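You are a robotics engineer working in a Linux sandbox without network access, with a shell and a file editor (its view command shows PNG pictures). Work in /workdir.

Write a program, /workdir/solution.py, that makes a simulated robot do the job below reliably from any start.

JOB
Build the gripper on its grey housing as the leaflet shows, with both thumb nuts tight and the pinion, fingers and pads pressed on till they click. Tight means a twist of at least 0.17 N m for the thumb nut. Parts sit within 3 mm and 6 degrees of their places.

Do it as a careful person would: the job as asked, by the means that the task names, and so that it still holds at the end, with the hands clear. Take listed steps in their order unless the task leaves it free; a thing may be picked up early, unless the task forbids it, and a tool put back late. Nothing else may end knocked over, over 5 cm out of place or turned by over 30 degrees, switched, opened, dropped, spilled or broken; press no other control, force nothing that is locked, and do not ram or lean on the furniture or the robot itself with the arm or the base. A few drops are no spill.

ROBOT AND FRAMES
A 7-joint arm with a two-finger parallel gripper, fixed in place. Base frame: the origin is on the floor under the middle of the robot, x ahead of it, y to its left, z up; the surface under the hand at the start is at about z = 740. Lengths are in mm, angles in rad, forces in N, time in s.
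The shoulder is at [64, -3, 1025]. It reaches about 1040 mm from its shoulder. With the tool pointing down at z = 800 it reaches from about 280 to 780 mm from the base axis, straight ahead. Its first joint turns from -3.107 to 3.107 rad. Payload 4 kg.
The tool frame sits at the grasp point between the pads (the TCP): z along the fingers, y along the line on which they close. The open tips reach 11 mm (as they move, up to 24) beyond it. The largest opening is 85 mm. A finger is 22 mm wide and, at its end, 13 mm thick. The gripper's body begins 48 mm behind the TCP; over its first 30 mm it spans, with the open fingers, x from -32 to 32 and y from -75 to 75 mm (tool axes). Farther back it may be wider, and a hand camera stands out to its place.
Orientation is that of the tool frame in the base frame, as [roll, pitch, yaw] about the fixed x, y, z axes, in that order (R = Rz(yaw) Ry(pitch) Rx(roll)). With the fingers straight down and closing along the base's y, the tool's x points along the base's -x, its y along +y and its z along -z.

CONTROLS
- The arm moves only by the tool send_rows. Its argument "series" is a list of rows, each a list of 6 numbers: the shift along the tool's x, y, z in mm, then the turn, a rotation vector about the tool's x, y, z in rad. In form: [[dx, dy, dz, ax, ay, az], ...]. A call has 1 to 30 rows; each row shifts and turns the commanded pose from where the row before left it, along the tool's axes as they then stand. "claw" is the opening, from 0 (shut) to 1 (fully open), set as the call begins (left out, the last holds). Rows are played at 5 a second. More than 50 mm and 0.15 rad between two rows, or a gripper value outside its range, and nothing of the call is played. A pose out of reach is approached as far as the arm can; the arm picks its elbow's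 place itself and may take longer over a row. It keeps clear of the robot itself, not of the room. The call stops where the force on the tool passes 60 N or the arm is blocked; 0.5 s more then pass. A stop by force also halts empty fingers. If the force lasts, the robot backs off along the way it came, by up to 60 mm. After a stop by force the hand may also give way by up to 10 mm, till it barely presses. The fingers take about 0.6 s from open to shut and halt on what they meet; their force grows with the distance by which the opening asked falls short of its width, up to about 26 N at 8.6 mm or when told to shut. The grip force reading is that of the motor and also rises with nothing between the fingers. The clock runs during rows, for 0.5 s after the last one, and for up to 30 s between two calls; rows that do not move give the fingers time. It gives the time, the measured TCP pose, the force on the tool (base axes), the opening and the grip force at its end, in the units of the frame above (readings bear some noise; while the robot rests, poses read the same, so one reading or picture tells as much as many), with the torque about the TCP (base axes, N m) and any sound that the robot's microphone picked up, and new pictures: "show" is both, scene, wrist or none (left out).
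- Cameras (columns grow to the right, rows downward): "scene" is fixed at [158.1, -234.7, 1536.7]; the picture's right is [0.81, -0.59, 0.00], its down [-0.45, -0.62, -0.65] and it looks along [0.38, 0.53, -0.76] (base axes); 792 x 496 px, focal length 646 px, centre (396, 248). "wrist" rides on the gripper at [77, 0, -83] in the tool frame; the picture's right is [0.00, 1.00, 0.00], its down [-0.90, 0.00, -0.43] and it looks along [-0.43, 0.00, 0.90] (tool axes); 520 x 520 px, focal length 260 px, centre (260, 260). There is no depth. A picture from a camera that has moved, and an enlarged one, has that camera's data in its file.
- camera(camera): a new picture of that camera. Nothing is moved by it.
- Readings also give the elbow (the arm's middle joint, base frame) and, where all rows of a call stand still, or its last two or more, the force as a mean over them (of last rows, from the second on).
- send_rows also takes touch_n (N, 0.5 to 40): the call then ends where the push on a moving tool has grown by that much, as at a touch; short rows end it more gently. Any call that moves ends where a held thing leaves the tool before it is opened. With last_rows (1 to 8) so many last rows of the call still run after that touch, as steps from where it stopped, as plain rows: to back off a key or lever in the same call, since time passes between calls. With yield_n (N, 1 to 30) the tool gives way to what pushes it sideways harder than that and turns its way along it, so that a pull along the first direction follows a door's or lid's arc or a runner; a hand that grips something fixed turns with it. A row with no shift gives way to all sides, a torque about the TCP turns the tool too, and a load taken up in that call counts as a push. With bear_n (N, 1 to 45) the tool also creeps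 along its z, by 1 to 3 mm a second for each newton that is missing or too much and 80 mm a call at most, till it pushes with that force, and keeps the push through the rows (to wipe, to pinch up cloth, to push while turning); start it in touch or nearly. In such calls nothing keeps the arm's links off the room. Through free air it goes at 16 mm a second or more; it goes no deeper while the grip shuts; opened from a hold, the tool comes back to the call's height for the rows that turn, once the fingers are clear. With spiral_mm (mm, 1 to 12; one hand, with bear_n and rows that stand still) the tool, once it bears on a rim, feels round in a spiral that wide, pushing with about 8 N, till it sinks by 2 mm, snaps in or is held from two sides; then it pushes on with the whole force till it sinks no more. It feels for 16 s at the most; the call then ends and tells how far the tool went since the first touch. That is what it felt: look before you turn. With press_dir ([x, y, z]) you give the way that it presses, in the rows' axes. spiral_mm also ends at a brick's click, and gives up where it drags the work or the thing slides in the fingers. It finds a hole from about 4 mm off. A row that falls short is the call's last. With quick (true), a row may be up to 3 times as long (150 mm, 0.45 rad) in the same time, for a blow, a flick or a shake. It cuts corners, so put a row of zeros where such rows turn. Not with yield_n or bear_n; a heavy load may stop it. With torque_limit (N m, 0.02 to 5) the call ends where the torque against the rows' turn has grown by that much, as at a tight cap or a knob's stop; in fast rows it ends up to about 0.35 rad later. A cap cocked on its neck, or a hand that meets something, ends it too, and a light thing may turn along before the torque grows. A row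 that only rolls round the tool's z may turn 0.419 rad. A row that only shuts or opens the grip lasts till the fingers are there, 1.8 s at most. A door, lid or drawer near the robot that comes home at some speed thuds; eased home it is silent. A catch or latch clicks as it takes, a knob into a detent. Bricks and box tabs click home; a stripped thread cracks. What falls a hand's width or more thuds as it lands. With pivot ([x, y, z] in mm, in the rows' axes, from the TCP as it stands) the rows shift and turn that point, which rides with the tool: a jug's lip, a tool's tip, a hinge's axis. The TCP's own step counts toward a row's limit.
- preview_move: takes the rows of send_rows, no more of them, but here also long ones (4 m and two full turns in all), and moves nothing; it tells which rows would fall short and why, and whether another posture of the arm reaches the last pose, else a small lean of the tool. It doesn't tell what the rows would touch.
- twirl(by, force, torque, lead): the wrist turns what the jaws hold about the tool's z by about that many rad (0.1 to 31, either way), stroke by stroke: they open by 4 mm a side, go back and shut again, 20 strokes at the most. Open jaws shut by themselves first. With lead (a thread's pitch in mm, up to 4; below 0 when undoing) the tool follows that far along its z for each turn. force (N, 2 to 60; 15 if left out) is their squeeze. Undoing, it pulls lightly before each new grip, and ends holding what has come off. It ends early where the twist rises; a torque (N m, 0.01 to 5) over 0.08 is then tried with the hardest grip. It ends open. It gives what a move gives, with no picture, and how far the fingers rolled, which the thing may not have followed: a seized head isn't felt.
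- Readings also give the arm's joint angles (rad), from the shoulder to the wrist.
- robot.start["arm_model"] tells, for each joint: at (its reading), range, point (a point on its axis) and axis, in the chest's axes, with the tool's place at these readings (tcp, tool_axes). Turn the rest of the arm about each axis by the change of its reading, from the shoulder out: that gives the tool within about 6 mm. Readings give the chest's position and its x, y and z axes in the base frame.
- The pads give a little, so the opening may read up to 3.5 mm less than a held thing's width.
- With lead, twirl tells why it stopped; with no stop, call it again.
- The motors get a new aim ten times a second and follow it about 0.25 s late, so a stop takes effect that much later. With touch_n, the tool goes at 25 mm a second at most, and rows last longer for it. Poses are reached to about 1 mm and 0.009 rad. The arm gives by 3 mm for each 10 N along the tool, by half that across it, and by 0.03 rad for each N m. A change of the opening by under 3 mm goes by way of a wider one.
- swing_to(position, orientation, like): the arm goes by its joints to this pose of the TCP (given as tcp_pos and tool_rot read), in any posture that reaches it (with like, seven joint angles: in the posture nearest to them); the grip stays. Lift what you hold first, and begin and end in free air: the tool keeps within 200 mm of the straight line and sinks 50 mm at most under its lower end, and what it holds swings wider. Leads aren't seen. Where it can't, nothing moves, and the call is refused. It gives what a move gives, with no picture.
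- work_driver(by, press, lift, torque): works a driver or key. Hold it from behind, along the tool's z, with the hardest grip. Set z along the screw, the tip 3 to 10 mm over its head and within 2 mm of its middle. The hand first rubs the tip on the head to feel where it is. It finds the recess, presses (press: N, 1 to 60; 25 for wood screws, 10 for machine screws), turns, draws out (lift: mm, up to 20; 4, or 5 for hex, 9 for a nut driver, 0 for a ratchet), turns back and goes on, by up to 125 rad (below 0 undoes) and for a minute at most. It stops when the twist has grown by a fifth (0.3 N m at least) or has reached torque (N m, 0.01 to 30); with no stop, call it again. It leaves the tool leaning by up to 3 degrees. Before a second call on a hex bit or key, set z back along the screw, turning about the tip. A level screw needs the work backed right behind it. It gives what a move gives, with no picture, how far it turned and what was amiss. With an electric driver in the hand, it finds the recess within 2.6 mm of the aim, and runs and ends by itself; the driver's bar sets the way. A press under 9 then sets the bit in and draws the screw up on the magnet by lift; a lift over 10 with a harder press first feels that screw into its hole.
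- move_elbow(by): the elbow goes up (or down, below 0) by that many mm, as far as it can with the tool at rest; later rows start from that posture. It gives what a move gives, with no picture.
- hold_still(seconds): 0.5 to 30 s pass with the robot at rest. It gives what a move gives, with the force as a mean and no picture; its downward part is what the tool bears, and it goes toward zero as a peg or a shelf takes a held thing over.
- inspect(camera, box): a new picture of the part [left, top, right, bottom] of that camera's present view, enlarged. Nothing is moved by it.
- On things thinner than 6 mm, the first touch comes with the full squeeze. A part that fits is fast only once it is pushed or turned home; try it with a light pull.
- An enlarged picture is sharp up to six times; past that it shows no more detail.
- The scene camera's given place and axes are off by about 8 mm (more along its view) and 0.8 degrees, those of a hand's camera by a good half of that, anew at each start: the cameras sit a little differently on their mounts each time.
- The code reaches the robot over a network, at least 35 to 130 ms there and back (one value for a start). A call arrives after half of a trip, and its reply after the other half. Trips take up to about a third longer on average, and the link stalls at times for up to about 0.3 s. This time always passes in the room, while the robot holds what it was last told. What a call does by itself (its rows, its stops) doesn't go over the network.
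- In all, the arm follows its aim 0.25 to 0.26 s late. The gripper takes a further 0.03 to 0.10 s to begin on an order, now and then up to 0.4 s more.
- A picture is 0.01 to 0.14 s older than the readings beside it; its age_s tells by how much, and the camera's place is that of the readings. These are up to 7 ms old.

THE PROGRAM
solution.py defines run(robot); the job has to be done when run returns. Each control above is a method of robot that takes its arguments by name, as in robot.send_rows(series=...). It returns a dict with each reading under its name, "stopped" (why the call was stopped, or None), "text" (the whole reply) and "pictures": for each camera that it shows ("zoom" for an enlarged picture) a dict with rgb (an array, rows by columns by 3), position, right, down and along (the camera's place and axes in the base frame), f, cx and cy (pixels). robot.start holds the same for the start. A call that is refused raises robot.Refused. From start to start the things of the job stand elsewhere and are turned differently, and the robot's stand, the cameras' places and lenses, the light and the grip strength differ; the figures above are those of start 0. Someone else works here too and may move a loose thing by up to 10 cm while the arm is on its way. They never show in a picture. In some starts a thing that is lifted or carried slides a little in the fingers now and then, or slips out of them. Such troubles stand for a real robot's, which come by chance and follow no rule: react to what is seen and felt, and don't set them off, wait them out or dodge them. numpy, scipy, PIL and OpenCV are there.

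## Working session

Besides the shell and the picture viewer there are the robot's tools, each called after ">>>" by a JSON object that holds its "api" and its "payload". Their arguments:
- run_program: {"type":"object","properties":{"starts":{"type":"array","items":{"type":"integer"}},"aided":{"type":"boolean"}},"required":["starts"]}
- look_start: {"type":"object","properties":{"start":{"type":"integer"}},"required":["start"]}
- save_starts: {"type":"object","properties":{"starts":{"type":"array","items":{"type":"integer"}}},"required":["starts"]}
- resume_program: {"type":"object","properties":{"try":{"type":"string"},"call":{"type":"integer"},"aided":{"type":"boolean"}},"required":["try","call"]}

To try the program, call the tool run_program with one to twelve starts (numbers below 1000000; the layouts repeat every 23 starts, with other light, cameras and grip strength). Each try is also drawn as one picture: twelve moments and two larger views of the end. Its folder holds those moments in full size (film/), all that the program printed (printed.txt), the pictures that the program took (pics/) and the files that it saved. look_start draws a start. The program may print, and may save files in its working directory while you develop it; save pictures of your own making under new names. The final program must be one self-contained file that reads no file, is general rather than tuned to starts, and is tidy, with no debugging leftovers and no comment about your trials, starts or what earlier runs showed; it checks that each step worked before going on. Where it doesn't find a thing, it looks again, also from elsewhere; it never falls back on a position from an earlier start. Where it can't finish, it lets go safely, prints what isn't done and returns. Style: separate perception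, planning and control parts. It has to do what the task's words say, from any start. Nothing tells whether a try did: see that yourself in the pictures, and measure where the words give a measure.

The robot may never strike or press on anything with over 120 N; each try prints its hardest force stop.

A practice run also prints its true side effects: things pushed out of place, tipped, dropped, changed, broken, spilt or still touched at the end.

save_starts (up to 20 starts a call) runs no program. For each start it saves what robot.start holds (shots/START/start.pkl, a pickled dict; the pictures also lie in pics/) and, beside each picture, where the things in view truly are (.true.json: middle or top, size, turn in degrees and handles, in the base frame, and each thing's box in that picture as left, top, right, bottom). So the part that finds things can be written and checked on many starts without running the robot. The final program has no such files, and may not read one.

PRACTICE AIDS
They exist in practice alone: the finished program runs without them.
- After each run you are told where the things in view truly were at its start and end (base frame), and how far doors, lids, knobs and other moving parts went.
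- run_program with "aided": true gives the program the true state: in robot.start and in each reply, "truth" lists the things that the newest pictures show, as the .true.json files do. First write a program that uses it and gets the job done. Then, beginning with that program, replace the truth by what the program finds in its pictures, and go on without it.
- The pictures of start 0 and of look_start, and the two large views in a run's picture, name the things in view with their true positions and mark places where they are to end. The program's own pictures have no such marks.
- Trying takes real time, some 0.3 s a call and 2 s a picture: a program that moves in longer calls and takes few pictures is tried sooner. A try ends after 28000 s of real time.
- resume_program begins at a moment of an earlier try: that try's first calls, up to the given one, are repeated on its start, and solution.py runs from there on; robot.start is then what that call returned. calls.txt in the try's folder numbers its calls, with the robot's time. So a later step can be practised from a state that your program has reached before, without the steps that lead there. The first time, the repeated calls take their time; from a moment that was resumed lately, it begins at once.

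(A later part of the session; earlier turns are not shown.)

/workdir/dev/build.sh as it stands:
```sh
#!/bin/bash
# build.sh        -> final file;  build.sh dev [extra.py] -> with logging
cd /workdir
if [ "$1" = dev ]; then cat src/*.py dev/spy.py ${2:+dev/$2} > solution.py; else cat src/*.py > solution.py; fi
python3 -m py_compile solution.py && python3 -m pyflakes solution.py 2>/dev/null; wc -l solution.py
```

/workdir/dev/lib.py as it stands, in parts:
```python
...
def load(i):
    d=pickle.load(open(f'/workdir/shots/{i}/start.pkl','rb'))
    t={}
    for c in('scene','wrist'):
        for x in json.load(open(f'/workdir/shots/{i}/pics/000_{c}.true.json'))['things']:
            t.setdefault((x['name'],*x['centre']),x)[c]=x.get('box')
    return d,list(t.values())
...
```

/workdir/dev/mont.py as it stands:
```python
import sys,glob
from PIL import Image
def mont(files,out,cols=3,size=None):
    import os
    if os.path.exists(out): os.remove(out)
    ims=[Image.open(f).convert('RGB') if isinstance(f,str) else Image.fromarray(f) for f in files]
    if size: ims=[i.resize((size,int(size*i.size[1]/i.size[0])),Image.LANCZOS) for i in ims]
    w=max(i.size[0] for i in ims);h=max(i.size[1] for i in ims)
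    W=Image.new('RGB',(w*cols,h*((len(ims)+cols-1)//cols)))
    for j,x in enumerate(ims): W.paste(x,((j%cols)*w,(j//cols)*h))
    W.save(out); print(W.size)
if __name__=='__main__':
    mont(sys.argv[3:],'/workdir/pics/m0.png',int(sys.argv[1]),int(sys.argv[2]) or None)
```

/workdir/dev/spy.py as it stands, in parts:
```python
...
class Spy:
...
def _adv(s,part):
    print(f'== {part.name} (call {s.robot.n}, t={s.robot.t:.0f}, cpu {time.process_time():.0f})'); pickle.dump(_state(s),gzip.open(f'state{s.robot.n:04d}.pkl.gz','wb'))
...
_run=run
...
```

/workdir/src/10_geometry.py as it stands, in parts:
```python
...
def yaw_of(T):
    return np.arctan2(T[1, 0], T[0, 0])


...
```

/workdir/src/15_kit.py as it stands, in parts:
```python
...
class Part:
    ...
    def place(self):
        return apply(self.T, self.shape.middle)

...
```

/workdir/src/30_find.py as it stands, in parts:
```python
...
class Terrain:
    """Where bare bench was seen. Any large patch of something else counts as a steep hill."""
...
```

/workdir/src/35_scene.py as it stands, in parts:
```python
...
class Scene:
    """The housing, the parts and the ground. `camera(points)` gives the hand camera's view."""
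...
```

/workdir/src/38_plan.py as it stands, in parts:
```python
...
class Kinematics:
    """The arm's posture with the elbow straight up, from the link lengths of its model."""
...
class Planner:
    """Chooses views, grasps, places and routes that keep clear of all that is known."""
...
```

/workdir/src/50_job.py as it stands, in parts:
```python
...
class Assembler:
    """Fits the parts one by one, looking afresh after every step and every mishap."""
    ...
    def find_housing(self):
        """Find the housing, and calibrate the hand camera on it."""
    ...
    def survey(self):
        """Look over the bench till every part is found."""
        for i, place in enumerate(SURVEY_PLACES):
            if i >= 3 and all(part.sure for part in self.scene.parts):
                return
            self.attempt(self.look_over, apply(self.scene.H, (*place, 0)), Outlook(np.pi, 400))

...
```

View /workdir/runs/020_start22/film.png

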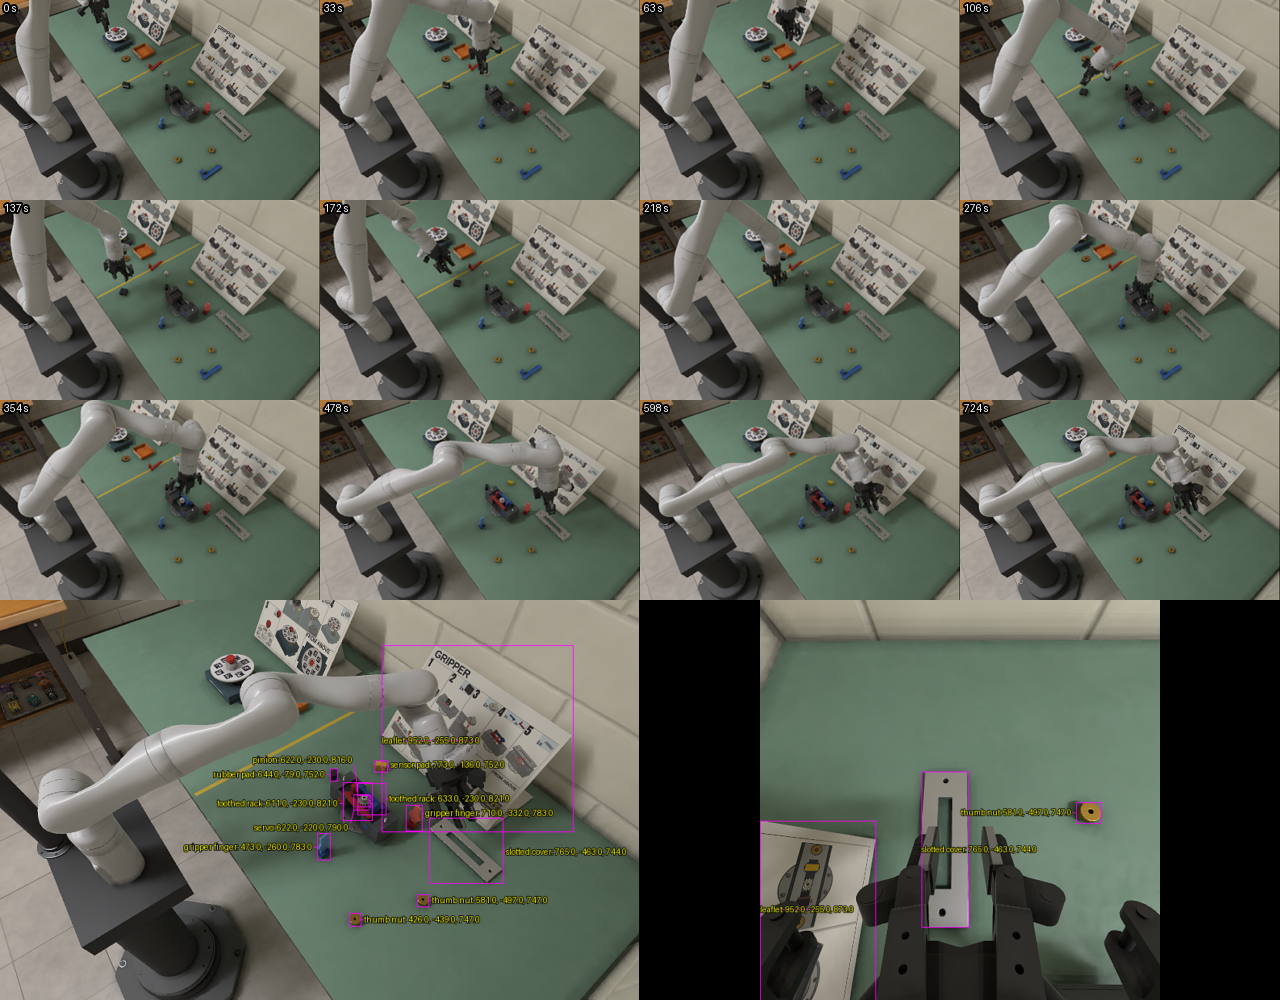

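```bash
cd /workdir; sed -n 36,60p runs/020_start22/printed.txt | cut -c1-220;  sed -n 233,250p runs/020_start22/printed.txt | cut -c1-220
```

```text
    #41 swing  t=71 p=[464.9, 66.9, 869.1] F=[0.1, -0.5, 0.6] M=-0.01 o=34.2 j3=0.03 j7=-1.01
    #42 send_2 touch_n=8 t=74 p=[464.6, 67.1, 821.1] F=[0.1, 1.0, 0.3] M=-0.01 o=34.2 j3=0.03 j7=-1.01
  confirm servo 0.95/0.99/1.00 ([1.08, 0.07, -0.0], [0.0, -0.0, 0.001]) d016_confirm_servo
    #44 swing  t=75 p=[465.5, 66.5, 821.5] F=[-0.3, -0.5, 0.0] M=0.0 o=34.2 j3=0.03 j7=-1.00
    #45 send_9 touch_n=5 t=77 p=[465.7, 66.1, 781.8] F=[0.3, 0.6, 0.5] M=-0.01 o=34.2 j3=0.03 j7=-1.00
    #46 send_1 claw=0 t=78 p=[465.7, 66.1, 781.9] F=[0.1, -0.02, 0.12] M=0.02 o=20.0 j3=0.03 j7=-1.00
    #47 send_2  t=79 p=[465.0, 66.3, 808.1] F=[0.1, -0.1, -1.1] M=-0.02 o=20.0 j3=0.04 j7=-1.00
    #48 send_22  t=82 p=[517.3, -33.8, 862.3] F=[-1.1, 0.0, 0.5] M=-0.02 o=0.1 j3=0.10 j7=-0.98 stopped in row 12: the held thing left the tool; the commanded pose is now 
Trouble: the part slipped out of the fingers.
    #49 send_1  t=83 p=[518.4, -32.9, 875.0] F=[-0.5, -0.5, -0.3] M=0.02 o=0.1 j3=0.10 j7=-0.98
== servo (call 49, t=83, cpu 15)
    #50 swing  t=86 p=[490.7, -32.4, 936.0] F=[-0.9, 0.0, -0.7] M=0.01 o=0.1 j3=-0.02 j7=-0.00
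  looked 3.8s unsure: ['servo']
    #52 swing  t=96 p=[515.9, -42.6, 1024.7] F=[0.6, -1.5, 0.6] M=0.03 o=0.1 j3=-0.03 j7=1.51
  tell servo 0.59/0.66/0.91 n=10 0.4s ([432.8, 34.0, 750.0], -142, 90) [-10, 23, -34, 5, 52, 64, -60, -15, -49, 2] d017_tell_servo
  looked 2.6s unsure: []
  fitting 0.0s None
  shifting 0.0s (39.8, 53.8, 2.76, 'tilt', 34, 56, ([522.0, 51.81, 740.11], [0.0, 0.0, 0.393]))
    #55 send_1 claw=0.633 t=100 p=[515.9, -42.5, 1024.5] F=[-0.01, -0.14, 0.06] M=-0.01 o=53.7 j3=-0.03 j7=1.51
    #56 swing  t=106 p=[445.7, 18.5, 876.6] F=[-0.1, 0.6, -0.3] M=-0.02 o=53.7 j3=0.01 j7=-0.48
    #57 send_3 touch_n=8 t=110 p=[445.8, 17.4, 794.3] F=[-0.9, -0.3, 0.8] M=-0.02 o=53.7 j3=0.01 j7=-0.41
  confirm servo 0.48/0.55/1.00 ([0.5, -0.0, 3.74], [-0.0, 0.001, 0.0]) d018_confirm_servo
Trouble: the servo is not where it was seen.
    #59 send_3  t=111 p=[445.3, 16.6, 876.6] F=[1.5, -0.5, -0.1] M=0.01 o=53.7 j3=0.02 j7=-0.47
== servo (call 59, t=111, cpu 21)
== cover (call 207, t=412, cpu 47)
    #208 swing  t=413 p=[703.9, -421.5, 923.1] F=[0.4, 0.7, -0.7] M=0.0 o=19.9 j3=-0.03 j7=-0.00
  tell cover 0.99/0.98/0.99 n=2 0.2s ([765.4, -462.4, 744.1], 90, 0) [406, 406] d042_tell_cover
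  looked 8.5s unsure: []
  fitting 0.0s None
  shifting 0.1s (19.5, 28.5, 9.4, 'tilt', 45, 45, ([548.97, 30.19, 740.11], [-0.0, -0.0, -1.571]))
    #211 send_1 claw=0.335 t=422 p=[703.9, -421.5, 923.1] F=[-0.19, 0.3, -0.05] M=0.01 o=28.7 j3=-0.03 j7=-0.00
    #212 swing  t=427 p=[745.9, -431.2, 878.1] F=[0.2, 0.0, -0.2] M=-0.02 o=28.7 j3=-0.00 j7=-1.45
    #213 send_3 touch_n=8 t=431 p=[743.8, -428.9, 783.3] F=[0.5, 0.1, -0.2] M=0.0 o=28.7 j3=0.04 j7=-1.58
  confirm cover 0.89/0.88/0.69 ([0.03, -0.02, -0.0], [0.0, -0.0, 0.001]) d043_confirm_cover
    #215 swing  t=432 p=[745.4, -431.5, 781.8] F=[0.0, -0.4, 0.3] M=-0.02 o=28.7 j3=0.04 j7=-1.56
    #216 send_6 touch_n=5 t=434 p=[746.3, -440.5, 776.9] F=[-0.2, 0.3, -0.2] M=0.04 o=28.7 j3=0.03 j7=-1.53 stopped in row 5: TOUCH; th
    #217 send_1  t=435 p=[745.5, -431.9, 782.5] F=[-0.4, -0.6, -0.6] M=0.0 o=28.7 j3=0.04 j7=-1.56
Trouble: the fingers met something on the way to the cover.
    #218 send_3  t=436 p=[747.1, -434.0, 879.7] F=[0.0, -0.9, -1.0] M=0.06 o=28.7 j3=0.03 j7=-1.42
== cover (call 218, t=436, cpu 56)
    #219 swing  t=441 p=[703.8, -421.8, 923.4] F=[0.3, -1.1, 0.1] M=0.02 o=28.7 j3=-0.02 j7=-0.00
  tell cover 0.99/0.98/0.99 n=2 0.1s ([765.4, -462.1, 744.1], 90, 0) [406, 406] d044_tell_cover
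```

```bash
cd /workdir; cat > dev/survey.py <<'E'

def _build(s):
    s.find_housing(); s.survey(); _adv(s,s.scene.parts[0])
    pickle.dump(s.robot.start['chest position'],open('chest.pkl','wb'))
Assembler.build=_build
def run(robot):
    import sys,io,contextlib
    out=io.StringIO()
    with contextlib.redirect_stdout(out):
        try: _run(Spy(robot))
        except Exception: print(traceback.format_exc())
    open('log.txt','w').write(out.getvalue())
    print([l for l in out.getvalue().split('\n') if 'looked' in l or 'Trouble' in l or 'Stopped' in l or 'Error' in l][-2:])
E
dev/build.sh dev survey.py
```

```text
1839 solution.py
```

>>> {"api": "run_program", "payload": {"starts": [0,4,5,6,7,8,10,11,12]}}

```text
start 0: the program ran to its end; ended at 62 s after 35 calls; force stops 0; side effects: none; picture: runs/021_start0/film.png
truly, at the start (base frame, mm): servo middle [670.0, 104.0, 764.0], turned 35.0 degrees; slotted cover middle [407.0, 291.0, 744.0], turned -11.0 degrees; toothed rack middle [542.0, 411.0, 757.0], turned 92.0 degrees; toothed rack middle [443.0, 130.0, 757.0], turned -150.0 degrees; pinion middle [655.0, 439.0, 749.0], turned 7.0 degrees; gripper finger middle [417.0, 553.0, 783.0], turned -137.0 degrees; rubber pad middle [479.0, 476.0, 752.0], turned -86.0 degrees; thumb nut middle [655.0, -7.0, 747.0], turned -10.0 degrees; gripper finger middle [518.0, 35.0, 783.0], turned 54.0 degrees; sensor pad middle [575.0, -100.0, 752.0], turned 160.0 degrees; thumb nut middle [610.0, 94.0, 747.0], turned 4.0 degrees
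truly, at the end (base frame, mm): servo middle [670.0, 104.0, 764.0], turned 35.0 degrees; slotted cover middle [407.0, 291.0, 744.0], turned -11.0 degrees; toothed rack middle [542.0, 411.0, 757.0], turned 92.0 degrees; toothed rack middle [443.0, 130.0, 757.0], turned -150.0 degrees; pinion middle [655.0, 439.0, 749.0], turned 7.0 degrees; gripper finger middle [417.0, 553.0, 783.0], turned -137.0 degrees; rubber pad middle [479.0, 476.0, 752.0], turned -86.0 degrees; thumb nut middle [655.0, -7.0, 747.0], turned -10.0 degrees; gripper finger middle [518.0, 35.0, 783.0], turned 54.0 degrees; sensor pad middle [575.0, -100.0, 752.0], turned 160.0 degrees; thumb nut middle [610.0, 94.0, 747.0], turned 4.0 degrees; cracked gear middle [532.0, 720.0, 750.0], turned -70.0 degrees; scrap tray middle [657.0, 700.0, 754.0], turned -90.0 degrees; leaflet middle [875.0, 290.0, 873.0], turned -88.0 degrees
["  looked 0.1s unsure: ['red finger']", '  looked 0.3s unsure: []']

start 4: the program ran to its end; ended at 73 s after 51 calls; force stops 0; side effects: none; picture: runs/021_start4/film.png
truly, at the start (base frame, mm): servo middle [640.0, 454.0, 764.0], turned 146.0 degrees; slotted cover middle [646.0, 253.0, 744.0], turned 104.0 degrees; toothed rack middle [476.0, 179.0, 757.0], turned -30.0 degrees; toothed rack middle [695.0, -214.0, 757.0], turned -53.0 degrees; pinion middle [498.0, 330.0, 749.0], turned 2.0 degrees; gripper finger middle [456.0, 276.0, 783.0], turned 28.0 degrees; rubber pad middle [758.0, 209.0, 752.0], turned 179.0 degrees; thumb nut middle [402.0, 74.0, 747.0], turned 111.0 degrees; gripper finger middle [724.0, -4.0, 783.0], turned 166.0 degrees; sensor pad middle [456.0, -3.0, 752.0], turned 13.0 degrees; thumb nut middle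 [554.0, -48.0, 747.0], turned 166.0 degrees
truly, at the end (base frame, mm): servo middle [640.0, 454.0, 764.0], turned 146.0 degrees; slotted cover middle [646.0, 253.0, 744.0], turned 104.0 degrees; toothed rack middle [476.0, 179.0, 757.0], turned -30.0 degrees; toothed rack middle [695.0, -214.0, 757.0], turned -53.0 degrees; pinion middle [498.0, 330.0, 749.0], turned 2.0 degrees; gripper finger middle [456.0, 276.0, 783.0], turned 28.0 degrees; rubber pad middle [758.0, 209.0, 752.0], turned 179.0 degrees; thumb nut middle [402.0, 74.0, 747.0], turned 111.0 degrees; gripper finger middle [724.0, -4.0, 783.0], turned 166.0 degrees; sensor pad middle [456.0, -3.0, 752.0], turned 13.0 degrees; thumb nut middle [554.0, -48.0, 747.0], turned 166.0 degrees; cracked gear middle [532.0, 620.0, 750.0], turned -70.0 degrees
["  looked 0.1s unsure: ['thumb nut at the red end']", '  looked 0.2s unsure: []']

start 5: the program ran to its end; ended at 72 s after 50 calls; force stops 0; side effects: none; picture: runs/021_start5/film.png
truly, at the start (base frame, mm): servo middle [419.0, 275.0, 764.0], turned -173.0 degrees; slotted cover middle [645.0, 319.0, 744.0], turned -84.0 degrees; toothed rack middle [435.0, 476.0, 757.0], turned 176.0 degrees; toothed rack middle [557.0, -176.0, 757.0], turned 155.0 degrees; pinion middle [639.0, 517.0, 749.0], turned -73.0 degrees; gripper finger middle [357.0, 161.0, 783.0], turned 42.0 degrees; rubber pad middle [485.0, 385.0, 752.0], turned 142.0 degrees; thumb nut middle [562.0, 16.0, 747.0], turned -18.0 degrees; gripper finger middle [474.0, -49.0, 783.0], turned 42.0 degrees; sensor pad middle [620.0, -96.0, 752.0], turned 138.0 degrees; thumb nut middle [668.0, 1.0, 747.0], turned -67.0 degrees; leaflet middle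 [846.0, 192.0, 873.0], turned -88.0 degrees
truly, at the end (base frame, mm): servo middle [419.0, 275.0, 764.0], turned -173.0 degrees; slotted cover middle [645.0, 319.0, 744.0], turned -84.0 degrees; toothed rack middle [435.0, 476.0, 757.0], turned 176.0 degrees; toothed rack middle [557.0, -176.0, 757.0], turned 155.0 degrees; pinion middle [639.0, 517.0, 749.0], turned -73.0 degrees; gripper finger middle [357.0, 161.0, 783.0], turned 42.0 degrees; rubber pad middle [485.0, 385.0, 752.0], turned 142.0 degrees; thumb nut middle [562.0, 16.0, 747.0], turned -18.0 degrees; gripper finger middle [474.0, -49.0, 783.0], turned 42.0 degrees; sensor pad middle [620.0, -96.0, 752.0], turned 138.0 degrees; thumb nut middle [668.0, 1.0, 747.0], turned -67.0 degrees; leaflet middle [846.0, 192.0, 873.0], turned -88.0 degrees
["  looked 0.6s unsure: ['servo']", '  looked 0.6s unsure: []']

start 6: the program ran to its end; ended at 81 s after 60 calls; force stops 0; side effects: none; picture: runs/021_start6/film.png
truly, at the start (base frame, mm): servo middle [586.0, -168.0, 764.0], turned 44.0 degrees; slotted cover middle [623.0, -441.0, 744.0], turned 45.0 degrees; toothed rack middle [466.0, -148.0, 757.0], turned 178.0 degrees; toothed rack middle [625.0, -326.0, 757.0], turned 24.0 degrees; pinion middle [886.0, -163.0, 749.0], turned 113.0 degrees; gripper finger middle [686.0, -220.0, 783.0], turned -42.0 degrees; rubber pad middle [536.0, -193.0, 752.0], turned -43.0 degrees; gripper finger middle [411.0, -517.0, 783.0], turned -133.0 degrees; sensor pad middle [352.0, -274.0, 752.0], turned 102.0 degrees; thumb nut middle [483.0, -580.0, 747.0], turned -111.0 degrees
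truly, at the end (base frame, mm): servo middle [586.0, -168.0, 764.0], turned 44.0 degrees; slotted cover middle [623.0, -441.0, 744.0], turned 45.0 degrees; toothed rack middle [466.0, -148.0, 757.0], turned 178.0 degrees; toothed rack middle [625.0, -326.0, 757.0], turned 24.0 degrees; pinion middle [886.0, -163.0, 749.0], turned 113.0 degrees; gripper finger middle [686.0, -220.0, 783.0], turned -42.0 degrees; rubber pad middle [536.0, -193.0, 752.0], turned -43.0 degrees; gripper finger middle [411.0, -517.0, 783.0], turned -133.0 degrees; sensor pad middle [352.0, -274.0, 752.0], turned 102.0 degrees; thumb nut middle [483.0, -580.0, 747.0], turned -111.0 degrees
["  looked 1.3s unsure: ['servo']", '  looked 1.0s unsure: []']

start 7: the program ran to its end; ended at 65 s after 42 calls; force stops 0; side effects: none; picture: runs/021_start7/film.png
truly, at the start (base frame, mm): servo middle [546.0, -46.0, 764.0], turned 17.0 degrees; slotted cover middle [734.0, -267.0, 744.0], turned 29.0 degrees; toothed rack middle [487.0, -161.0, 757.0], turned 146.0 degrees; toothed rack middle [385.0, -206.0, 757.0], turned 145.0 degrees; pinion middle [730.0, -82.0, 749.0], turned -139.0 degrees; gripper finger middle [900.0, -142.0, 783.0], turned 78.0 degrees; rubber pad middle [618.0, -103.0, 752.0], turned 171.0 degrees; thumb nut middle [434.0, -326.0, 747.0], turned 83.0 degrees; gripper finger middle [320.0, -285.0, 783.0], turned -176.0 degrees; sensor pad middle [580.0, -446.0, 752.0], turned -72.0 degrees; thumb nut middle [498.0, -476.0, 747.0], turned 179.0 degrees
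truly, at the end (base frame, mm): servo middle [546.0, -46.0, 764.0], turned 17.0 degrees; slotted cover middle [734.0, -267.0, 744.0], turned 29.0 degrees; toothed rack middle [487.0, -161.0, 757.0], turned 146.0 degrees; toothed rack middle [385.0, -206.0, 757.0], turned 145.0 degrees; pinion middle [730.0, -82.0, 749.0], turned -139.0 degrees; gripper finger middle [900.0, -142.0, 783.0], turned 78.0 degrees; rubber pad middle [618.0, -103.0, 752.0], turned 171.0 degrees; thumb nut middle [434.0, -326.0, 747.0], turned 83.0 degrees; gripper finger middle [320.0, -285.0, 783.0], turned -176.0 degrees; cracked gear middle [921.0, 169.0, 750.0], turned -115.0 degrees; scrap tray middle [995.0, 66.0, 754.0], turned -135.0 degrees
["  looked 1.5s unsure: ['servo', 'red finger']", '  looked 0.9s unsure: []']

start 8: the program ran to its end; ended at 74 s after 49 calls; force stops 0; side effects: none; picture: runs/021_start8/film.png
truly, at the start (base frame, mm): servo middle [467.0, 304.0, 764.0], turned 132.0 degrees; slotted cover middle [608.0, 183.0, 744.0], turned 91.0 degrees; toothed rack middle [414.0, 427.0, 757.0], turned -106.0 degrees; toothed rack middle [651.0, -137.0, 757.0], turned -97.0 degrees; pinion middle [551.0, 333.0, 749.0], turned 124.0 degrees; gripper finger middle [667.0, 344.0, 783.0], turned 78.0 degrees; rubber pad middle [490.0, 353.0, 752.0], turned -85.0 degrees; thumb nut middle [501.0, -179.0, 747.0], turned 101.0 degrees; gripper finger middle [447.0, 209.0, 783.0], turned -134.0 degrees; sensor pad middle [419.0, 31.0, 752.0], turned 103.0 degrees; thumb nut middle [585.0, -9.0, 747.0], turned -87.0 degrees
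truly, at the end (base frame, mm): servo middle [467.0, 304.0, 764.0], turned 132.0 degrees; slotted cover middle [608.0, 183.0, 744.0], turned 91.0 degrees; toothed rack middle [414.0, 427.0, 757.0], turned -106.0 degrees; toothed rack middle [651.0, -137.0, 757.0], turned -97.0 degrees; pinion middle [551.0, 333.0, 749.0], turned 124.0 degrees; gripper finger middle [667.0, 344.0, 783.0], turned 78.0 degrees; rubber pad middle [490.0, 353.0, 752.0], turned -85.0 degrees; thumb nut middle [501.0, -179.0, 747.0], turned 101.0 degrees; gripper finger middle [447.0, 209.0, 783.0], turned -134.0 degrees; sensor pad middle [419.0, 31.0, 752.0], turned 103.0 degrees; thumb nut middle [585.0, -9.0, 747.0], turned -87.0 degrees
["  looked 0.6s unsure: ['servo']", '  looked 0.5s unsure: []']

start 10: the program ran to its end; ended at 72 s after 46 calls; force stops 0; side effects: none; picture: runs/021_start10/film.png
truly, at the start (base frame, mm): servo middle [518.0, 65.0, 764.0], turned 68.0 degrees; slotted cover middle [628.0, 217.0, 744.0], turned -89.0 degrees; toothed rack middle [473.0, 388.0, 757.0], turned 105.0 degrees; toothed rack middle [417.0, 239.0, 757.0], turned 130.0 degrees; pinion middle [522.0, 486.0, 749.0], turned 21.0 degrees; gripper finger middle [592.0, 412.0, 783.0], turned 65.0 degrees; rubber pad middle [654.0, 370.0, 752.0], turned -174.0 degrees; thumb nut middle [383.0, 107.0, 747.0], turned 156.0 degrees; gripper finger middle [322.0, 70.0, 783.0], turned -38.0 degrees; sensor pad middle [700.0, 240.0, 752.0], turned -14.0 degrees; thumb nut middle [470.0, -34.0, 747.0], turned -138.0 degrees
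truly, at the end (base frame, mm): servo middle [518.0, 65.0, 764.0], turned 68.0 degrees; slotted cover middle [628.0, 217.0, 744.0], turned -89.0 degrees; toothed rack middle [473.0, 388.0, 757.0], turned 105.0 degrees; toothed rack middle [417.0, 239.0, 757.0], turned 130.0 degrees; pinion middle [522.0, 486.0, 749.0], turned 21.0 degrees; gripper finger middle [592.0, 412.0, 783.0], turned 65.0 degrees; rubber pad middle [654.0, 370.0, 752.0], turned -174.0 degrees; thumb nut middle [383.0, 107.0, 747.0], turned 156.0 degrees; gripper finger middle [322.0, 70.0, 783.0], turned -38.0 degrees; sensor pad middle [700.0, 240.0, 752.0], turned -14.0 degrees; thumb nut middle [470.0, -34.0, 747.0], turned -138.0 degrees
["  looked 0.2s unsure: ['thumb nut at the red end', 'blue finger']", '  looked 0.3s unsure: []']

start 11: the program ran to its end; ended at 62 s after 34 calls; force stops 0; side effects: none; picture: runs/021_start11/film.png
truly, at the start (base frame, mm): servo middle [251.0, 568.0, 764.0], turned -125.0 degrees; slotted cover middle [498.0, 549.0, 744.0], turned -169.0 degrees; toothed rack middle [299.0, 416.0, 757.0], turned -35.0 degrees; toothed rack middle [681.0, 442.0, 757.0], turned 134.0 degrees; pinion middle [334.0, 503.0, 749.0], turned 5.0 degrees; gripper finger middle [328.0, 299.0, 783.0], turned 80.0 degrees; rubber pad middle [342.0, 702.0, 752.0], turned 150.0 degrees; thumb nut middle [614.0, 434.0, 747.0], turned -73.0 degrees; gripper finger middle [659.0, 344.0, 783.0], turned -48.0 degrees; sensor pad middle [567.0, 284.0, 752.0], turned 0.0 degrees; thumb nut middle [506.0, 314.0, 747.0], turned -167.0 degrees
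truly, at the end (base frame, mm): servo middle [251.0, 568.0, 764.0], turned -125.0 degrees; slotted cover middle [498.0, 549.0, 744.0], turned -169.0 degrees; toothed rack middle [299.0, 416.0, 757.0], turned -35.0 degrees; toothed rack middle [681.0, 442.0, 757.0], turned 134.0 degrees; pinion middle [334.0, 503.0, 749.0], turned 5.0 degrees; gripper finger middle [328.0, 299.0, 783.0], turned 80.0 degrees; rubber pad middle [342.0, 702.0, 752.0], turned 150.0 degrees; thumb nut middle [614.0, 434.0, 747.0], turned -73.0 degrees; gripper finger middle [659.0, 344.0, 783.0], turned -48.0 degrees; sensor pad middle [567.0, 284.0, 752.0], turned 0.0 degrees; thumb nut middle [506.0, 314.0, 747.0], turned -167.0 degrees; cracked gear middle [79.0, 744.0, 750.0], turned -25.0 degrees; scrap tray middle [182.0, 818.0, 754.0], turned -45.0 degrees
['  looked 0.2s unsure: []', '  looked 0.1s unsure: []']

start 12: the program ran to its end; ended at 87 s after 63 calls; force stops 0; side effects: none; picture: runs/021_start12/film.png
truly, at the start (base frame, mm): servo middle [378.0, -314.0, 764.0], turned -125.0 degrees; slotted cover middle [542.0, -462.0, 744.0], turned 21.0 degrees; toothed rack middle [710.0, -290.0, 757.0], turned 57.0 degrees; toothed rack middle [407.0, -610.0, 757.0], turned 156.0 degrees; pinion middle [753.0, -78.0, 749.0], turned -132.0 degrees; gripper finger middle [421.0, -370.0, 783.0], turned -177.0 degrees; rubber pad middle [868.0, -185.0, 752.0], turned 95.0 degrees; thumb nut middle [596.0, -196.0, 747.0], turned -95.0 degrees; gripper finger middle [610.0, -274.0, 783.0], turned -4.0 degrees; sensor pad middle [367.0, -510.0, 752.0], turned -158.0 degrees; thumb nut middle [293.0, -197.0, 747.0], turned -151.0 degrees
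truly, at the end (base frame, mm): servo middle [378.0, -314.0, 764.0], turned -125.0 degrees; slotted cover middle [542.0, -462.0, 744.0], turned 21.0 degrees; toothed rack middle [710.0, -290.0, 757.0], turned 57.0 degrees; toothed rack middle [407.0, -610.0, 757.0], turned 156.0 degrees; pinion middle [753.0, -78.0, 749.0], turned -132.0 degrees; gripper finger middle [421.0, -370.0, 783.0], turned -177.0 degrees; rubber pad middle [868.0, -185.0, 752.0], turned 95.0 degrees; thumb nut middle [596.0, -196.0, 747.0], turned -95.0 degrees; gripper finger middle [610.0, -274.0, 783.0], turned -4.0 degrees; sensor pad middle [367.0, -510.0, 752.0], turned -158.0 degrees; thumb nut middle [293.0, -197.0, 747.0], turned -151.0 degrees
["  looked 0.3s unsure: ['thumb nut at the red end']", "  looked 0.2s unsure: ['thumb nut at the red end']"]
```

>>> {"api": "run_program", "payload": {"starts": [13,14,15,16,18,19,20,21]}}

```text
start 13: the program ran to its end; ended at 72 s after 39 calls; force stops 0; side effects: none; picture: runs/022_start13/film.png
truly, at the start (base frame, mm): servo middle [451.0, -6.0, 764.0], turned -117.0 degrees; slotted cover middle [641.0, 237.0, 744.0], turned 135.0 degrees; toothed rack middle [387.0, 190.0, 757.0], turned 72.0 degrees; toothed rack middle [467.0, -132.0, 757.0], turned -29.0 degrees; pinion middle [415.0, 504.0, 749.0], turned 139.0 degrees; gripper finger middle [641.0, 552.0, 783.0], turned 16.0 degrees; rubber pad middle [382.0, 324.0, 752.0], turned 155.0 degrees; thumb nut middle [306.0, 32.0, 747.0], turned 90.0 degrees; gripper finger middle [534.0, 389.0, 783.0], turned 26.0 degrees; sensor pad middle [428.0, 99.0, 752.0], turned -46.0 degrees; thumb nut middle [573.0, -140.0, 747.0], turned 67.0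 degrees
truly, at the end (base frame, mm): servo middle [451.0, -6.0, 764.0], turned -117.0 degrees; slotted cover middle [641.0, 237.0, 744.0], turned 135.0 degrees; toothed rack middle [387.0, 190.0, 757.0], turned 72.0 degrees; toothed rack middle [467.0, -132.0, 757.0], turned -29.0 degrees; pinion middle [415.0, 504.0, 749.0], turned 139.0 degrees; gripper finger middle [641.0, 552.0, 783.0], turned 16.0 degrees; rubber pad middle [382.0, 324.0, 752.0], turned 155.0 degrees; thumb nut middle [306.0, 32.0, 747.0], turned 90.0 degrees; gripper finger middle [534.0, 389.0, 783.0], turned 26.0 degrees; sensor pad middle [428.0, 99.0, 752.0], turned -46.0 degrees; thumb nut middle [573.0, -140.0, 747.0], turned 67.0 degrees; leaflet middle [871.0, 237.0, 873.0], turned -90.0 degrees
["  looked 0.3s unsure: ['thumb nut at the red end']", '  looked 0.3s unsure: []']

start 14: the program ran to its end; ended at 66 s after 37 calls; force stops 0; side effects: none; picture: runs/022_start14/film.png
truly, at the start (base frame, mm): servo middle [356.0, 392.0, 764.0], turned 31.0 degrees; slotted cover middle [638.0, 250.0, 744.0], turned -94.0 degrees; toothed rack middle [352.0, 130.0, 757.0], turned -155.0 degrees; toothed rack middle [379.0, -53.0, 757.0], turned -125.0 degrees; pinion middle [769.0, 327.0, 749.0], turned -139.0 degrees; gripper finger middle [606.0, 457.0, 783.0], turned -56.0 degrees; rubber pad middle [481.0, 411.0, 752.0], turned 63.0 degrees; thumb nut middle [489.0, 29.0, 747.0], turned -54.0 degrees; gripper finger middle [569.0, -132.0, 783.0], turned 51.0 degrees; sensor pad middle [578.0, -6.0, 752.0], turned -83.0 degrees; thumb nut middle [463.0, -141.0, 747.0], turned -99.0 degrees
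truly, at the end (base frame, mm): servo middle [356.0, 392.0, 764.0], turned 31.0 degrees; slotted cover middle [638.0, 250.0, 744.0], turned -94.0 degrees; toothed rack middle [352.0, 130.0, 757.0], turned -155.0 degrees; toothed rack middle [379.0, -53.0, 757.0], turned -125.0 degrees; pinion middle [769.0, 327.0, 749.0], turned -139.0 degrees; gripper finger middle [606.0, 457.0, 783.0], turned -56.0 degrees; rubber pad middle [481.0, 411.0, 752.0], turned 63.0 degrees; thumb nut middle [489.0, 29.0, 747.0], turned -54.0 degrees; gripper finger middle [569.0, -132.0, 783.0], turned 51.0 degrees; sensor pad middle [578.0, -6.0, 752.0], turned -83.0 degrees; thumb nut middle [463.0, -141.0, 747.0], turned -99.0 degrees; scrap tray middle [607.0, 650.0, 754.0], turned -90.0 degrees; cracked gear middle [482.0, 670.0, 750.0], turned -70.0 degrees
["  looked 1.2s unsure: ['pinion']", '  looked 0.4s unsure: []']

start 15: the program ran to its end; ended at 70 s after 42 calls; force stops 0; side effects: none; picture: runs/022_start15/film.png
truly, at the start (base frame, mm): servo middle [407.0, 454.0, 764.0], turned -165.0 degrees; slotted cover middle [645.0, 212.0, 744.0], turned -104.0 degrees; toothed rack middle [594.0, 471.0, 757.0], turned -109.0 degrees; toothed rack middle [408.0, 325.0, 757.0], turned -36.0 degrees; pinion middle [681.0, 353.0, 749.0], turned 63.0 degrees; gripper finger middle [299.0, 393.0, 783.0], turned 128.0 degrees; rubber pad middle [484.0, 414.0, 752.0], turned 106.0 degrees; thumb nut middle [408.0, 110.0, 747.0], turned 116.0 degrees; gripper finger middle [457.0, 49.0, 783.0], turned -7.0 degrees; sensor pad middle [516.0, 30.0, 752.0], turned 175.0 degrees; thumb nut middle [516.0, 92.0, 747.0], turned 48.0 degrees
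truly, at the end (base frame, mm): servo middle [407.0, 454.0, 764.0], turned -165.0 degrees; slotted cover middle [645.0, 212.0, 744.0], turned -104.0 degrees; toothed rack middle [594.0, 471.0, 757.0], turned -109.0 degrees; toothed rack middle [408.0, 325.0, 757.0], turned -36.0 degrees; pinion middle [681.0, 353.0, 749.0], turned 63.0 degrees; gripper finger middle [299.0, 393.0, 783.0], turned 128.0 degrees; rubber pad middle [484.0, 414.0, 752.0], turned 106.0 degrees; thumb nut middle [408.0, 110.0, 747.0], turned 116.0 degrees; gripper finger middle [457.0, 49.0, 783.0], turned -7.0 degrees; sensor pad middle [516.0, 30.0, 752.0], turned 175.0 degrees; thumb nut middle [516.0, 92.0, 747.0], turned 48.0 degrees
["  looked 0.2s unsure: ['thumb nut at the red end']", '  looked 0.3s unsure: []']

start 16: the program ran to its end; ended at 67 s after 35 calls; force stops 0; side effects: none; picture: runs/022_start16/film.png
truly, at the start (base frame, mm): servo middle [380.0, -678.0, 764.0], turned -158.0 degrees; slotted cover middle [185.0, -425.0, 744.0], turned 50.0 degrees; toothed rack middle [527.0, -474.0, 757.0], turned 57.0 degrees; toothed rack middle [-46.0, -643.0, 757.0], turned -138.0 degrees; pinion middle [425.0, -601.0, 749.0], turned -64.0 degrees; gripper finger middle [357.0, -360.0, 783.0], turned 82.0 degrees; rubber pad middle [315.0, -594.0, 752.0], turned 108.0 degrees; thumb nut middle [383.0, -487.0, 747.0], turned 154.0 degrees; gripper finger middle [52.0, -533.0, 783.0], turned 68.0 degrees; sensor pad middle [33.0, -419.0, 752.0], turned 175.0 degrees; thumb nut middle [81.0, -582.0, 747.0], turned -7.0 degrees
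truly, at the end (base frame, mm): servo middle [380.0, -678.0, 764.0], turned -158.0 degrees; slotted cover middle [185.0, -425.0, 744.0], turned 50.0 degrees; toothed rack middle [527.0, -474.0, 757.0], turned 57.0 degrees; toothed rack middle [-46.0, -643.0, 757.0], turned -138.0 degrees; pinion middle [425.0, -601.0, 749.0], turned -64.0 degrees; gripper finger middle [357.0, -360.0, 783.0], turned 82.0 degrees; rubber pad middle [315.0, -594.0, 752.0], turned 108.0 degrees; thumb nut middle [383.0, -487.0, 747.0], turned 154.0 degrees; gripper finger middle [52.0, -533.0, 783.0], turned 68.0 degrees; sensor pad middle [33.0, -419.0, 752.0], turned 175.0 degrees; thumb nut middle [81.0, -582.0, 747.0], turned -7.0 degrees; cracked gear middle [720.0, -482.0, 750.0], turned -160.0 degrees; scrap tray middle [700.0, -607.0, 754.0], turned 180.0 degrees
["  looked 0.2s unsure: ['thumb nut at the red end']", '  looked 0.4s unsure: []']

start 18: the program ran to its end; ended at 69 s after 37 calls; force stops 0; side effects: none; picture: runs/022_start18/film.png
truly, at the start (base frame, mm): servo middle [776.0, 188.0, 764.0], turned 75.0 degrees; slotted cover middle [467.0, -5.0, 744.0], turned 72.0 degrees; toothed rack middle [648.0, 348.0, 757.0], turned 170.0 degrees; toothed rack middle [672.0, 154.0, 757.0], turned 62.0 degrees; pinion middle [578.0, 273.0, 749.0], turned 107.0 degrees; gripper finger middle [511.0, 212.0, 783.0], turned -135.0 degrees; rubber pad middle [696.0, 273.0, 752.0], turned -156.0 degrees; thumb nut middle [538.0, -182.0, 747.0], turned 79.0 degrees; gripper finger middle [656.0, -179.0, 783.0], turned -12.0 degrees; sensor pad middle [670.0, 11.0, 752.0], turned -121.0 degrees; thumb nut middle [629.0, -54.0, 747.0],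 turned -164.0 degrees
truly, at the end (base frame, mm): servo middle [776.0, 188.0, 764.0], turned 75.0 degrees; slotted cover middle [467.0, -5.0, 744.0], turned 72.0 degrees; toothed rack middle [648.0, 348.0, 757.0], turned 170.0 degrees; toothed rack middle [672.0, 154.0, 757.0], turned 62.0 degrees; pinion middle [578.0, 273.0, 749.0], turned 107.0 degrees; gripper finger middle [511.0, 212.0, 783.0], turned -135.0 degrees; rubber pad middle [696.0, 273.0, 752.0], turned -156.0 degrees; thumb nut middle [538.0, -182.0, 747.0], turned 79.0 degrees; gripper finger middle [656.0, -179.0, 783.0], turned -12.0 degrees; sensor pad middle [670.0, 11.0, 752.0], turned -121.0 degrees; thumb nut middle [629.0, -54.0, 747.0], turned -164.0 degrees; scrap tray middle [657.0, 500.0, 754.0], turned -90.0 degrees; cracked gear middle [532.0, 520.0, 750.0], turned -70.0 degrees; leaflet middle [918.0, 125.0, 873.0], turned -89.0 degrees
["  looked 0.2s unsure: ['red rack']", '  looked 1.4s unsure: []']

start 19: the program ran to its end; ended at 77 s after 53 calls; force stops 0; side effects: none; picture: runs/022_start19/film.png
truly, at the start (base frame, mm): servo middle [557.0, 271.0, 764.0], turned -74.0 degrees; slotted cover middle [527.0, 492.0, 744.0], turned 167.0 degrees; toothed rack middle [251.0, 720.0, 757.0], turned 12.0 degrees; toothed rack middle [404.0, 316.0, 757.0], turned -53.0 degrees; pinion middle [431.0, 603.0, 749.0], turned 144.0 degrees; gripper finger middle [438.0, 684.0, 783.0], turned 26.0 degrees; rubber pad middle [460.0, 340.0, 752.0], turned 68.0 degrees; thumb nut middle [567.0, 172.0, 747.0], turned -99.0 degrees; gripper finger middle [683.0, 296.0, 783.0], turned 38.0 degrees; sensor pad middle [355.0, 245.0, 752.0], turned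 91.0 degrees; thumb nut middle [318.0, 437.0, 747.0], turned -37.0 degrees
truly, at the end (base frame, mm): servo middle [557.0, 271.0, 764.0], turned -74.0 degrees; slotted cover middle [527.0, 492.0, 744.0], turned 167.0 degrees; toothed rack middle [251.0, 720.0, 757.0], turned 12.0 degrees; toothed rack middle [404.0, 316.0, 757.0], turned -53.0 degrees; pinion middle [431.0, 603.0, 749.0], turned 144.0 degrees; gripper finger middle [438.0, 684.0, 783.0], turned 26.0 degrees; rubber pad middle [460.0, 340.0, 752.0], turned 68.0 degrees; thumb nut middle [567.0, 172.0, 747.0], turned -99.0 degrees; gripper finger middle [683.0, 296.0, 783.0], turned 38.0 degrees; sensor pad middle [355.0, 245.0, 752.0], turned 91.0 degrees; thumb nut middle [318.0, 437.0, 747.0], turned -37.0 degrees
["  looked 0.2s unsure: ['sensor pad']", '  looked 0.5s unsure: []']

start 20: the program ran to its end; ended at 69 s after 37 calls; force stops 0; side effects: none; picture: runs/022_start20/film.png
truly, at the start (base frame, mm): servo middle [828.0, 31.0, 764.0], turned 97.0 degrees; slotted cover middle [719.0, 165.0, 744.0], turned 65.0 degrees; toothed rack middle [770.0, 420.0, 757.0], turned 110.0 degrees; toothed rack middle [490.0, -148.0, 757.0], turned -67.0 degrees; pinion middle [495.0, 219.0, 749.0], turned -118.0 degrees; gripper finger middle [423.0, 228.0, 783.0], turned 171.0 degrees; rubber pad middle [642.0, 341.0, 752.0], turned -124.0 degrees; thumb nut middle [529.0, -29.0, 747.0], turned 133.0 degrees; gripper finger middle [741.0, -109.0, 783.0], turned 134.0 degrees; sensor pad middle [563.0, 92.0, 752.0], turned 93.0 degrees; thumb nut middle [697.0, -48.0, 747.0], turned -72.0 degrees
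truly, at the end (base frame, mm): slotted cover middle [719.0, 165.0, 744.0], turned 65.0 degrees; toothed rack middle [770.0, 420.0, 757.0], turned 110.0 degrees; toothed rack middle [490.0, -148.0, 757.0], turned -67.0 degrees; pinion middle [495.0, 219.0, 749.0], turned -118.0 degrees; gripper finger middle [423.0, 228.0, 783.0], turned 171.0 degrees; rubber pad middle [642.0, 341.0, 752.0], turned -124.0 degrees; thumb nut middle [529.0, -29.0, 747.0], turned 133.0 degrees; sensor pad middle [563.0, 92.0, 752.0], turned 93.0 degrees; thumb nut middle [697.0, -48.0, 747.0], turned -72.0 degrees; cracked gear middle [582.0, 670.0, 750.0], turned -70.0 degrees; scrap tray middle [707.0, 650.0, 754.0], turned -90.0 degrees
["  looked 0.5s unsure: ['red rack']", '  looked 1.8s unsure: []']

start 21: the program ran to its end; ended at 77 s after 47 calls; force stops 0; side effects: none; picture: runs/022_start21/film.png
truly, at the start (base frame, mm): servo middle [305.0, 355.0, 764.0], turned -33.0 degrees; slotted cover middle [579.0, 438.0, 744.0], turned 123.0 degrees; toothed rack middle [239.0, 559.0, 757.0], turned 111.0 degrees; toothed rack middle [482.0, 241.0, 757.0], turned -120.0 degrees; pinion middle [248.0, 688.0, 749.0], turned -85.0 degrees; gripper finger middle [390.0, 372.0, 783.0], turned -96.0 degrees; rubber pad middle [357.0, 589.0, 752.0], turned -83.0 degrees; thumb nut middle [340.0, 432.0, 747.0], turned -5.0 degrees; gripper finger middle [757.0, 290.0, 783.0], turned -2.0 degrees; sensor pad middle [681.0, 311.0, 752.0], turned -155.0 degrees; thumb nut middle [398.0, 251.0, 747.0], turned -119.0 degrees
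truly, at the end (base frame, mm): servo middle [305.0, 355.0, 764.0], turned -33.0 degrees; slotted cover middle [579.0, 438.0, 744.0], turned 123.0 degrees; toothed rack middle [239.0, 559.0, 757.0], turned 111.0 degrees; toothed rack middle [482.0, 241.0, 757.0], turned -120.0 degrees; pinion middle [248.0, 688.0, 749.0], turned -85.0 degrees; gripper finger middle [390.0, 372.0, 783.0], turned -96.0 degrees; rubber pad middle [357.0, 589.0, 752.0], turned -83.0 degrees; thumb nut middle [340.0, 432.0, 747.0], turned -5.0 degrees; gripper finger middle [757.0, 290.0, 783.0], turned -2.0 degrees; sensor pad middle [681.0, 311.0, 752.0], turned -155.0 degrees; thumb nut middle [398.0, 251.0, 747.0], turned -119.0 degrees; cracked gear middle [79.0, 744.0, 750.0], turned -25.0 degrees
["  looked 0.3s unsure: ['thumb nut at the red end']", '  looked 0.4s unsure: []']
```

```bash
cd /workdir; cat > dev/states.py <<'E'
from lib import *
import os
def surveyed(i):
    D=sorted(glob.glob(f'/workdir/runs/0[12][0-9]_start{i}'))
    D=[d for d in D if int(d.split('/')[-1][:3]) in (19,20,21,22) and glob.glob(d+'/state*')][0]
    n=int(sorted(glob.glob(D+'/state*'))[0][-11:-7]); R=D.split('/')[-1]
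    st=pickle.load(gzip.open(f'{D}/state{n:04d}.pkl.gz')); sc=Scene(None); sc.H=st['H']; sc.terrain=Terrain(st['terrain'][0])
    sc.terrain.bare=np.unpackbits(st['terrain'][1])[:361*361].reshape(361,361); sc.terrain.heights=st['terrain'][2].astype(float)
    for p,x in zip(sc.parts,st['parts']): p.T,p.sure,p.placed,p.done=x
    d,t=load(i)
    return sc,Planner(Kinematics(d),sc),st,t,D
if __name__=='__main__':
  for i in range(23):
    sc,pl,st,t,D=surveyed(i); out=[]
    C=np.array([x['centre'] for x in t],float)
    for p in sc.parts:
        if p.T is None: out.append(p.name+' MISSING'); continue
        e=np.linalg.norm(C[:,:2]-p.place[:2],axis=1).min()
        if e>2.5: out.append(f'{p.name} off {e:.1f} at {np.round(p.place)}')
    print(i,np.round(sc.H[:3,3],1),round(np.degrees(yaw_of(sc.H)),1),'sh',np.round(pl.kinematics.shoulder),'r',round(np.linalg.norm((sc.H[:3,3]-pl.kinematics.shoulder)[:2])),out)
E
cd dev; python3 states.py; grep -E "tell|looked" ../runs/021_start12/log.txt | tail -14 | cut -c1-170
```

```text
0 [571.7 220.  740.2] -90.0 sh [  60.    0. 1025.] r 557 []
1 [531.7 347.9 739.7] -45.1 sh [  60.    0. 1025.] r 586 []
2 [521.7 119.9 741.2] -90.0 sh [  60.    0. 1025.] r 477 []
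3 [521.7 270.2 740.4] -90.1 sh [  60.    0. 1025.] r 535 []
4 [571.7 120.  741. ] -90.0 sh [  60.    0. 1025.] r 526 []
5 [521.7 220.  740.5] -90.0 sh [  60.    0. 1025.] r 512 []
6 [ 524.6 -283.9  740.3] -135.0 sh [  60.    0. 1025.] r 544 ['thumb nut at the blue end off 130.9 at [ 426. -387.  747.]']
7 [ 595.4 -213.1  740.2] -135.0 sh [  60.   -0. 1025.] r 576 []
8 [521.8 170.1 740.4] -90.1 sh [  60.    0. 1025.] r 492 []
9 [621.9 170.1 740.7] -90.1 sh [  60.    0. 1025.] r 587 []
10 [521.8 220.  741.4] -90.0 sh [  60.    0. 1025.] r 511 []
11 [461.1 418.6 739.9] -45.0 sh [  60.   -0. 1025.] r 580 []
12 [ 524.6 -283.7  741.1] -135.1 sh [  60.    0. 1025.] r 544 ['thumb nut at the red end MISSING']
13 [521.8 220.  741.4] -90.0 sh [  60.    0. 1025.] r 511 []
14 [521.9 170.1 740.9] -90.0 sh [  60.    0. 1025.] r 492 []
15 [521.7 270.  741.3] -90.0 sh [  60.   -0. 1025.] r 535 []
16 [ 220.  -521.7  741. ] 180.0 sh [  60.    0. 1025.] r 546 []
17 [571.7 170.3 741.3] -90.0 sh [  60.   -0. 1025.] r 539 []
18 [571.8  20.  740.2] -90.0 sh [  60.    0. 1025.] r 512 ['servo off 86.4 at [619.  81. 765.]']
19 [460.9 418.4 740.6] -45.1 sh [  60.   -0. 1025.] r 580 []
20 [621.9 170.2 740.5] -90.1 sh [  60.    0. 1025.] r 587 []
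21 [460.9 418.4 740.9] -45.0 sh [  60.    0. 1025.] r 580 []
22 [ 621.9 -229.9  740.1] -90.0 sh [  60.    0. 1025.] r 607 []
  tell thumb nut at the blue end 0.87/0.89/1.00 n=1 0.0s ([594.4, -197.2, 748.1], 4, 0) [98] d022_tell_thumb_nut_a
  tell thumb nut at the red end 0.11/0.16/0.55 n=1 0.0s ([924.9, -211.0, 748.1], 4, 0) [-36] d023_tell_thumb_nut_a
  looked 1.4s unsure: ['servo', 'thumb nut at the red end']
  tell servo 0.08/0.02/0.72 n=2 0.1s ([520.8, -349.4, 765.5], -87, 0) [-145, -162] d024_tell_servo
  tell servo 0.24/0.34/0.73 n=2 0.1s ([371.6, -324.6, 765.5], -163, 0) [-63, -60] d025_tell_servo
  looked 0.8s unsure: ['servo', 'thumb nut at the red end']
  looked 0.4s unsure: ['servo', 'thumb nut at the red end']
  tell servo 0.79/0.87/0.74 n=2 0.1s ([378.0, -313.3, 765.5], -125, 0) [136, 58] d026_tell_servo
  looked 0.5s unsure: ['thumb nut at the red end']
  tell thumb nut at the red end 0.11/0.05/0.66 n=1 0.0s ([782.8, -70.4, 748.1], -4, 0) [-41] d027_tell_thumb_nut_a
  looked 0.3s unsure: ['thumb nut at the red end']
  tell thumb nut at the red end 0.06/0.10/0.58 n=1 0.1s ([1004.9, -301.9, 748.1], -8, 0) [-45] d028_tell_thumb_nut_a
  looked 0.3s unsure: ['thumb nut at the red end']
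  looked 0.2s unsure: ['thumb nut at the red end']
```

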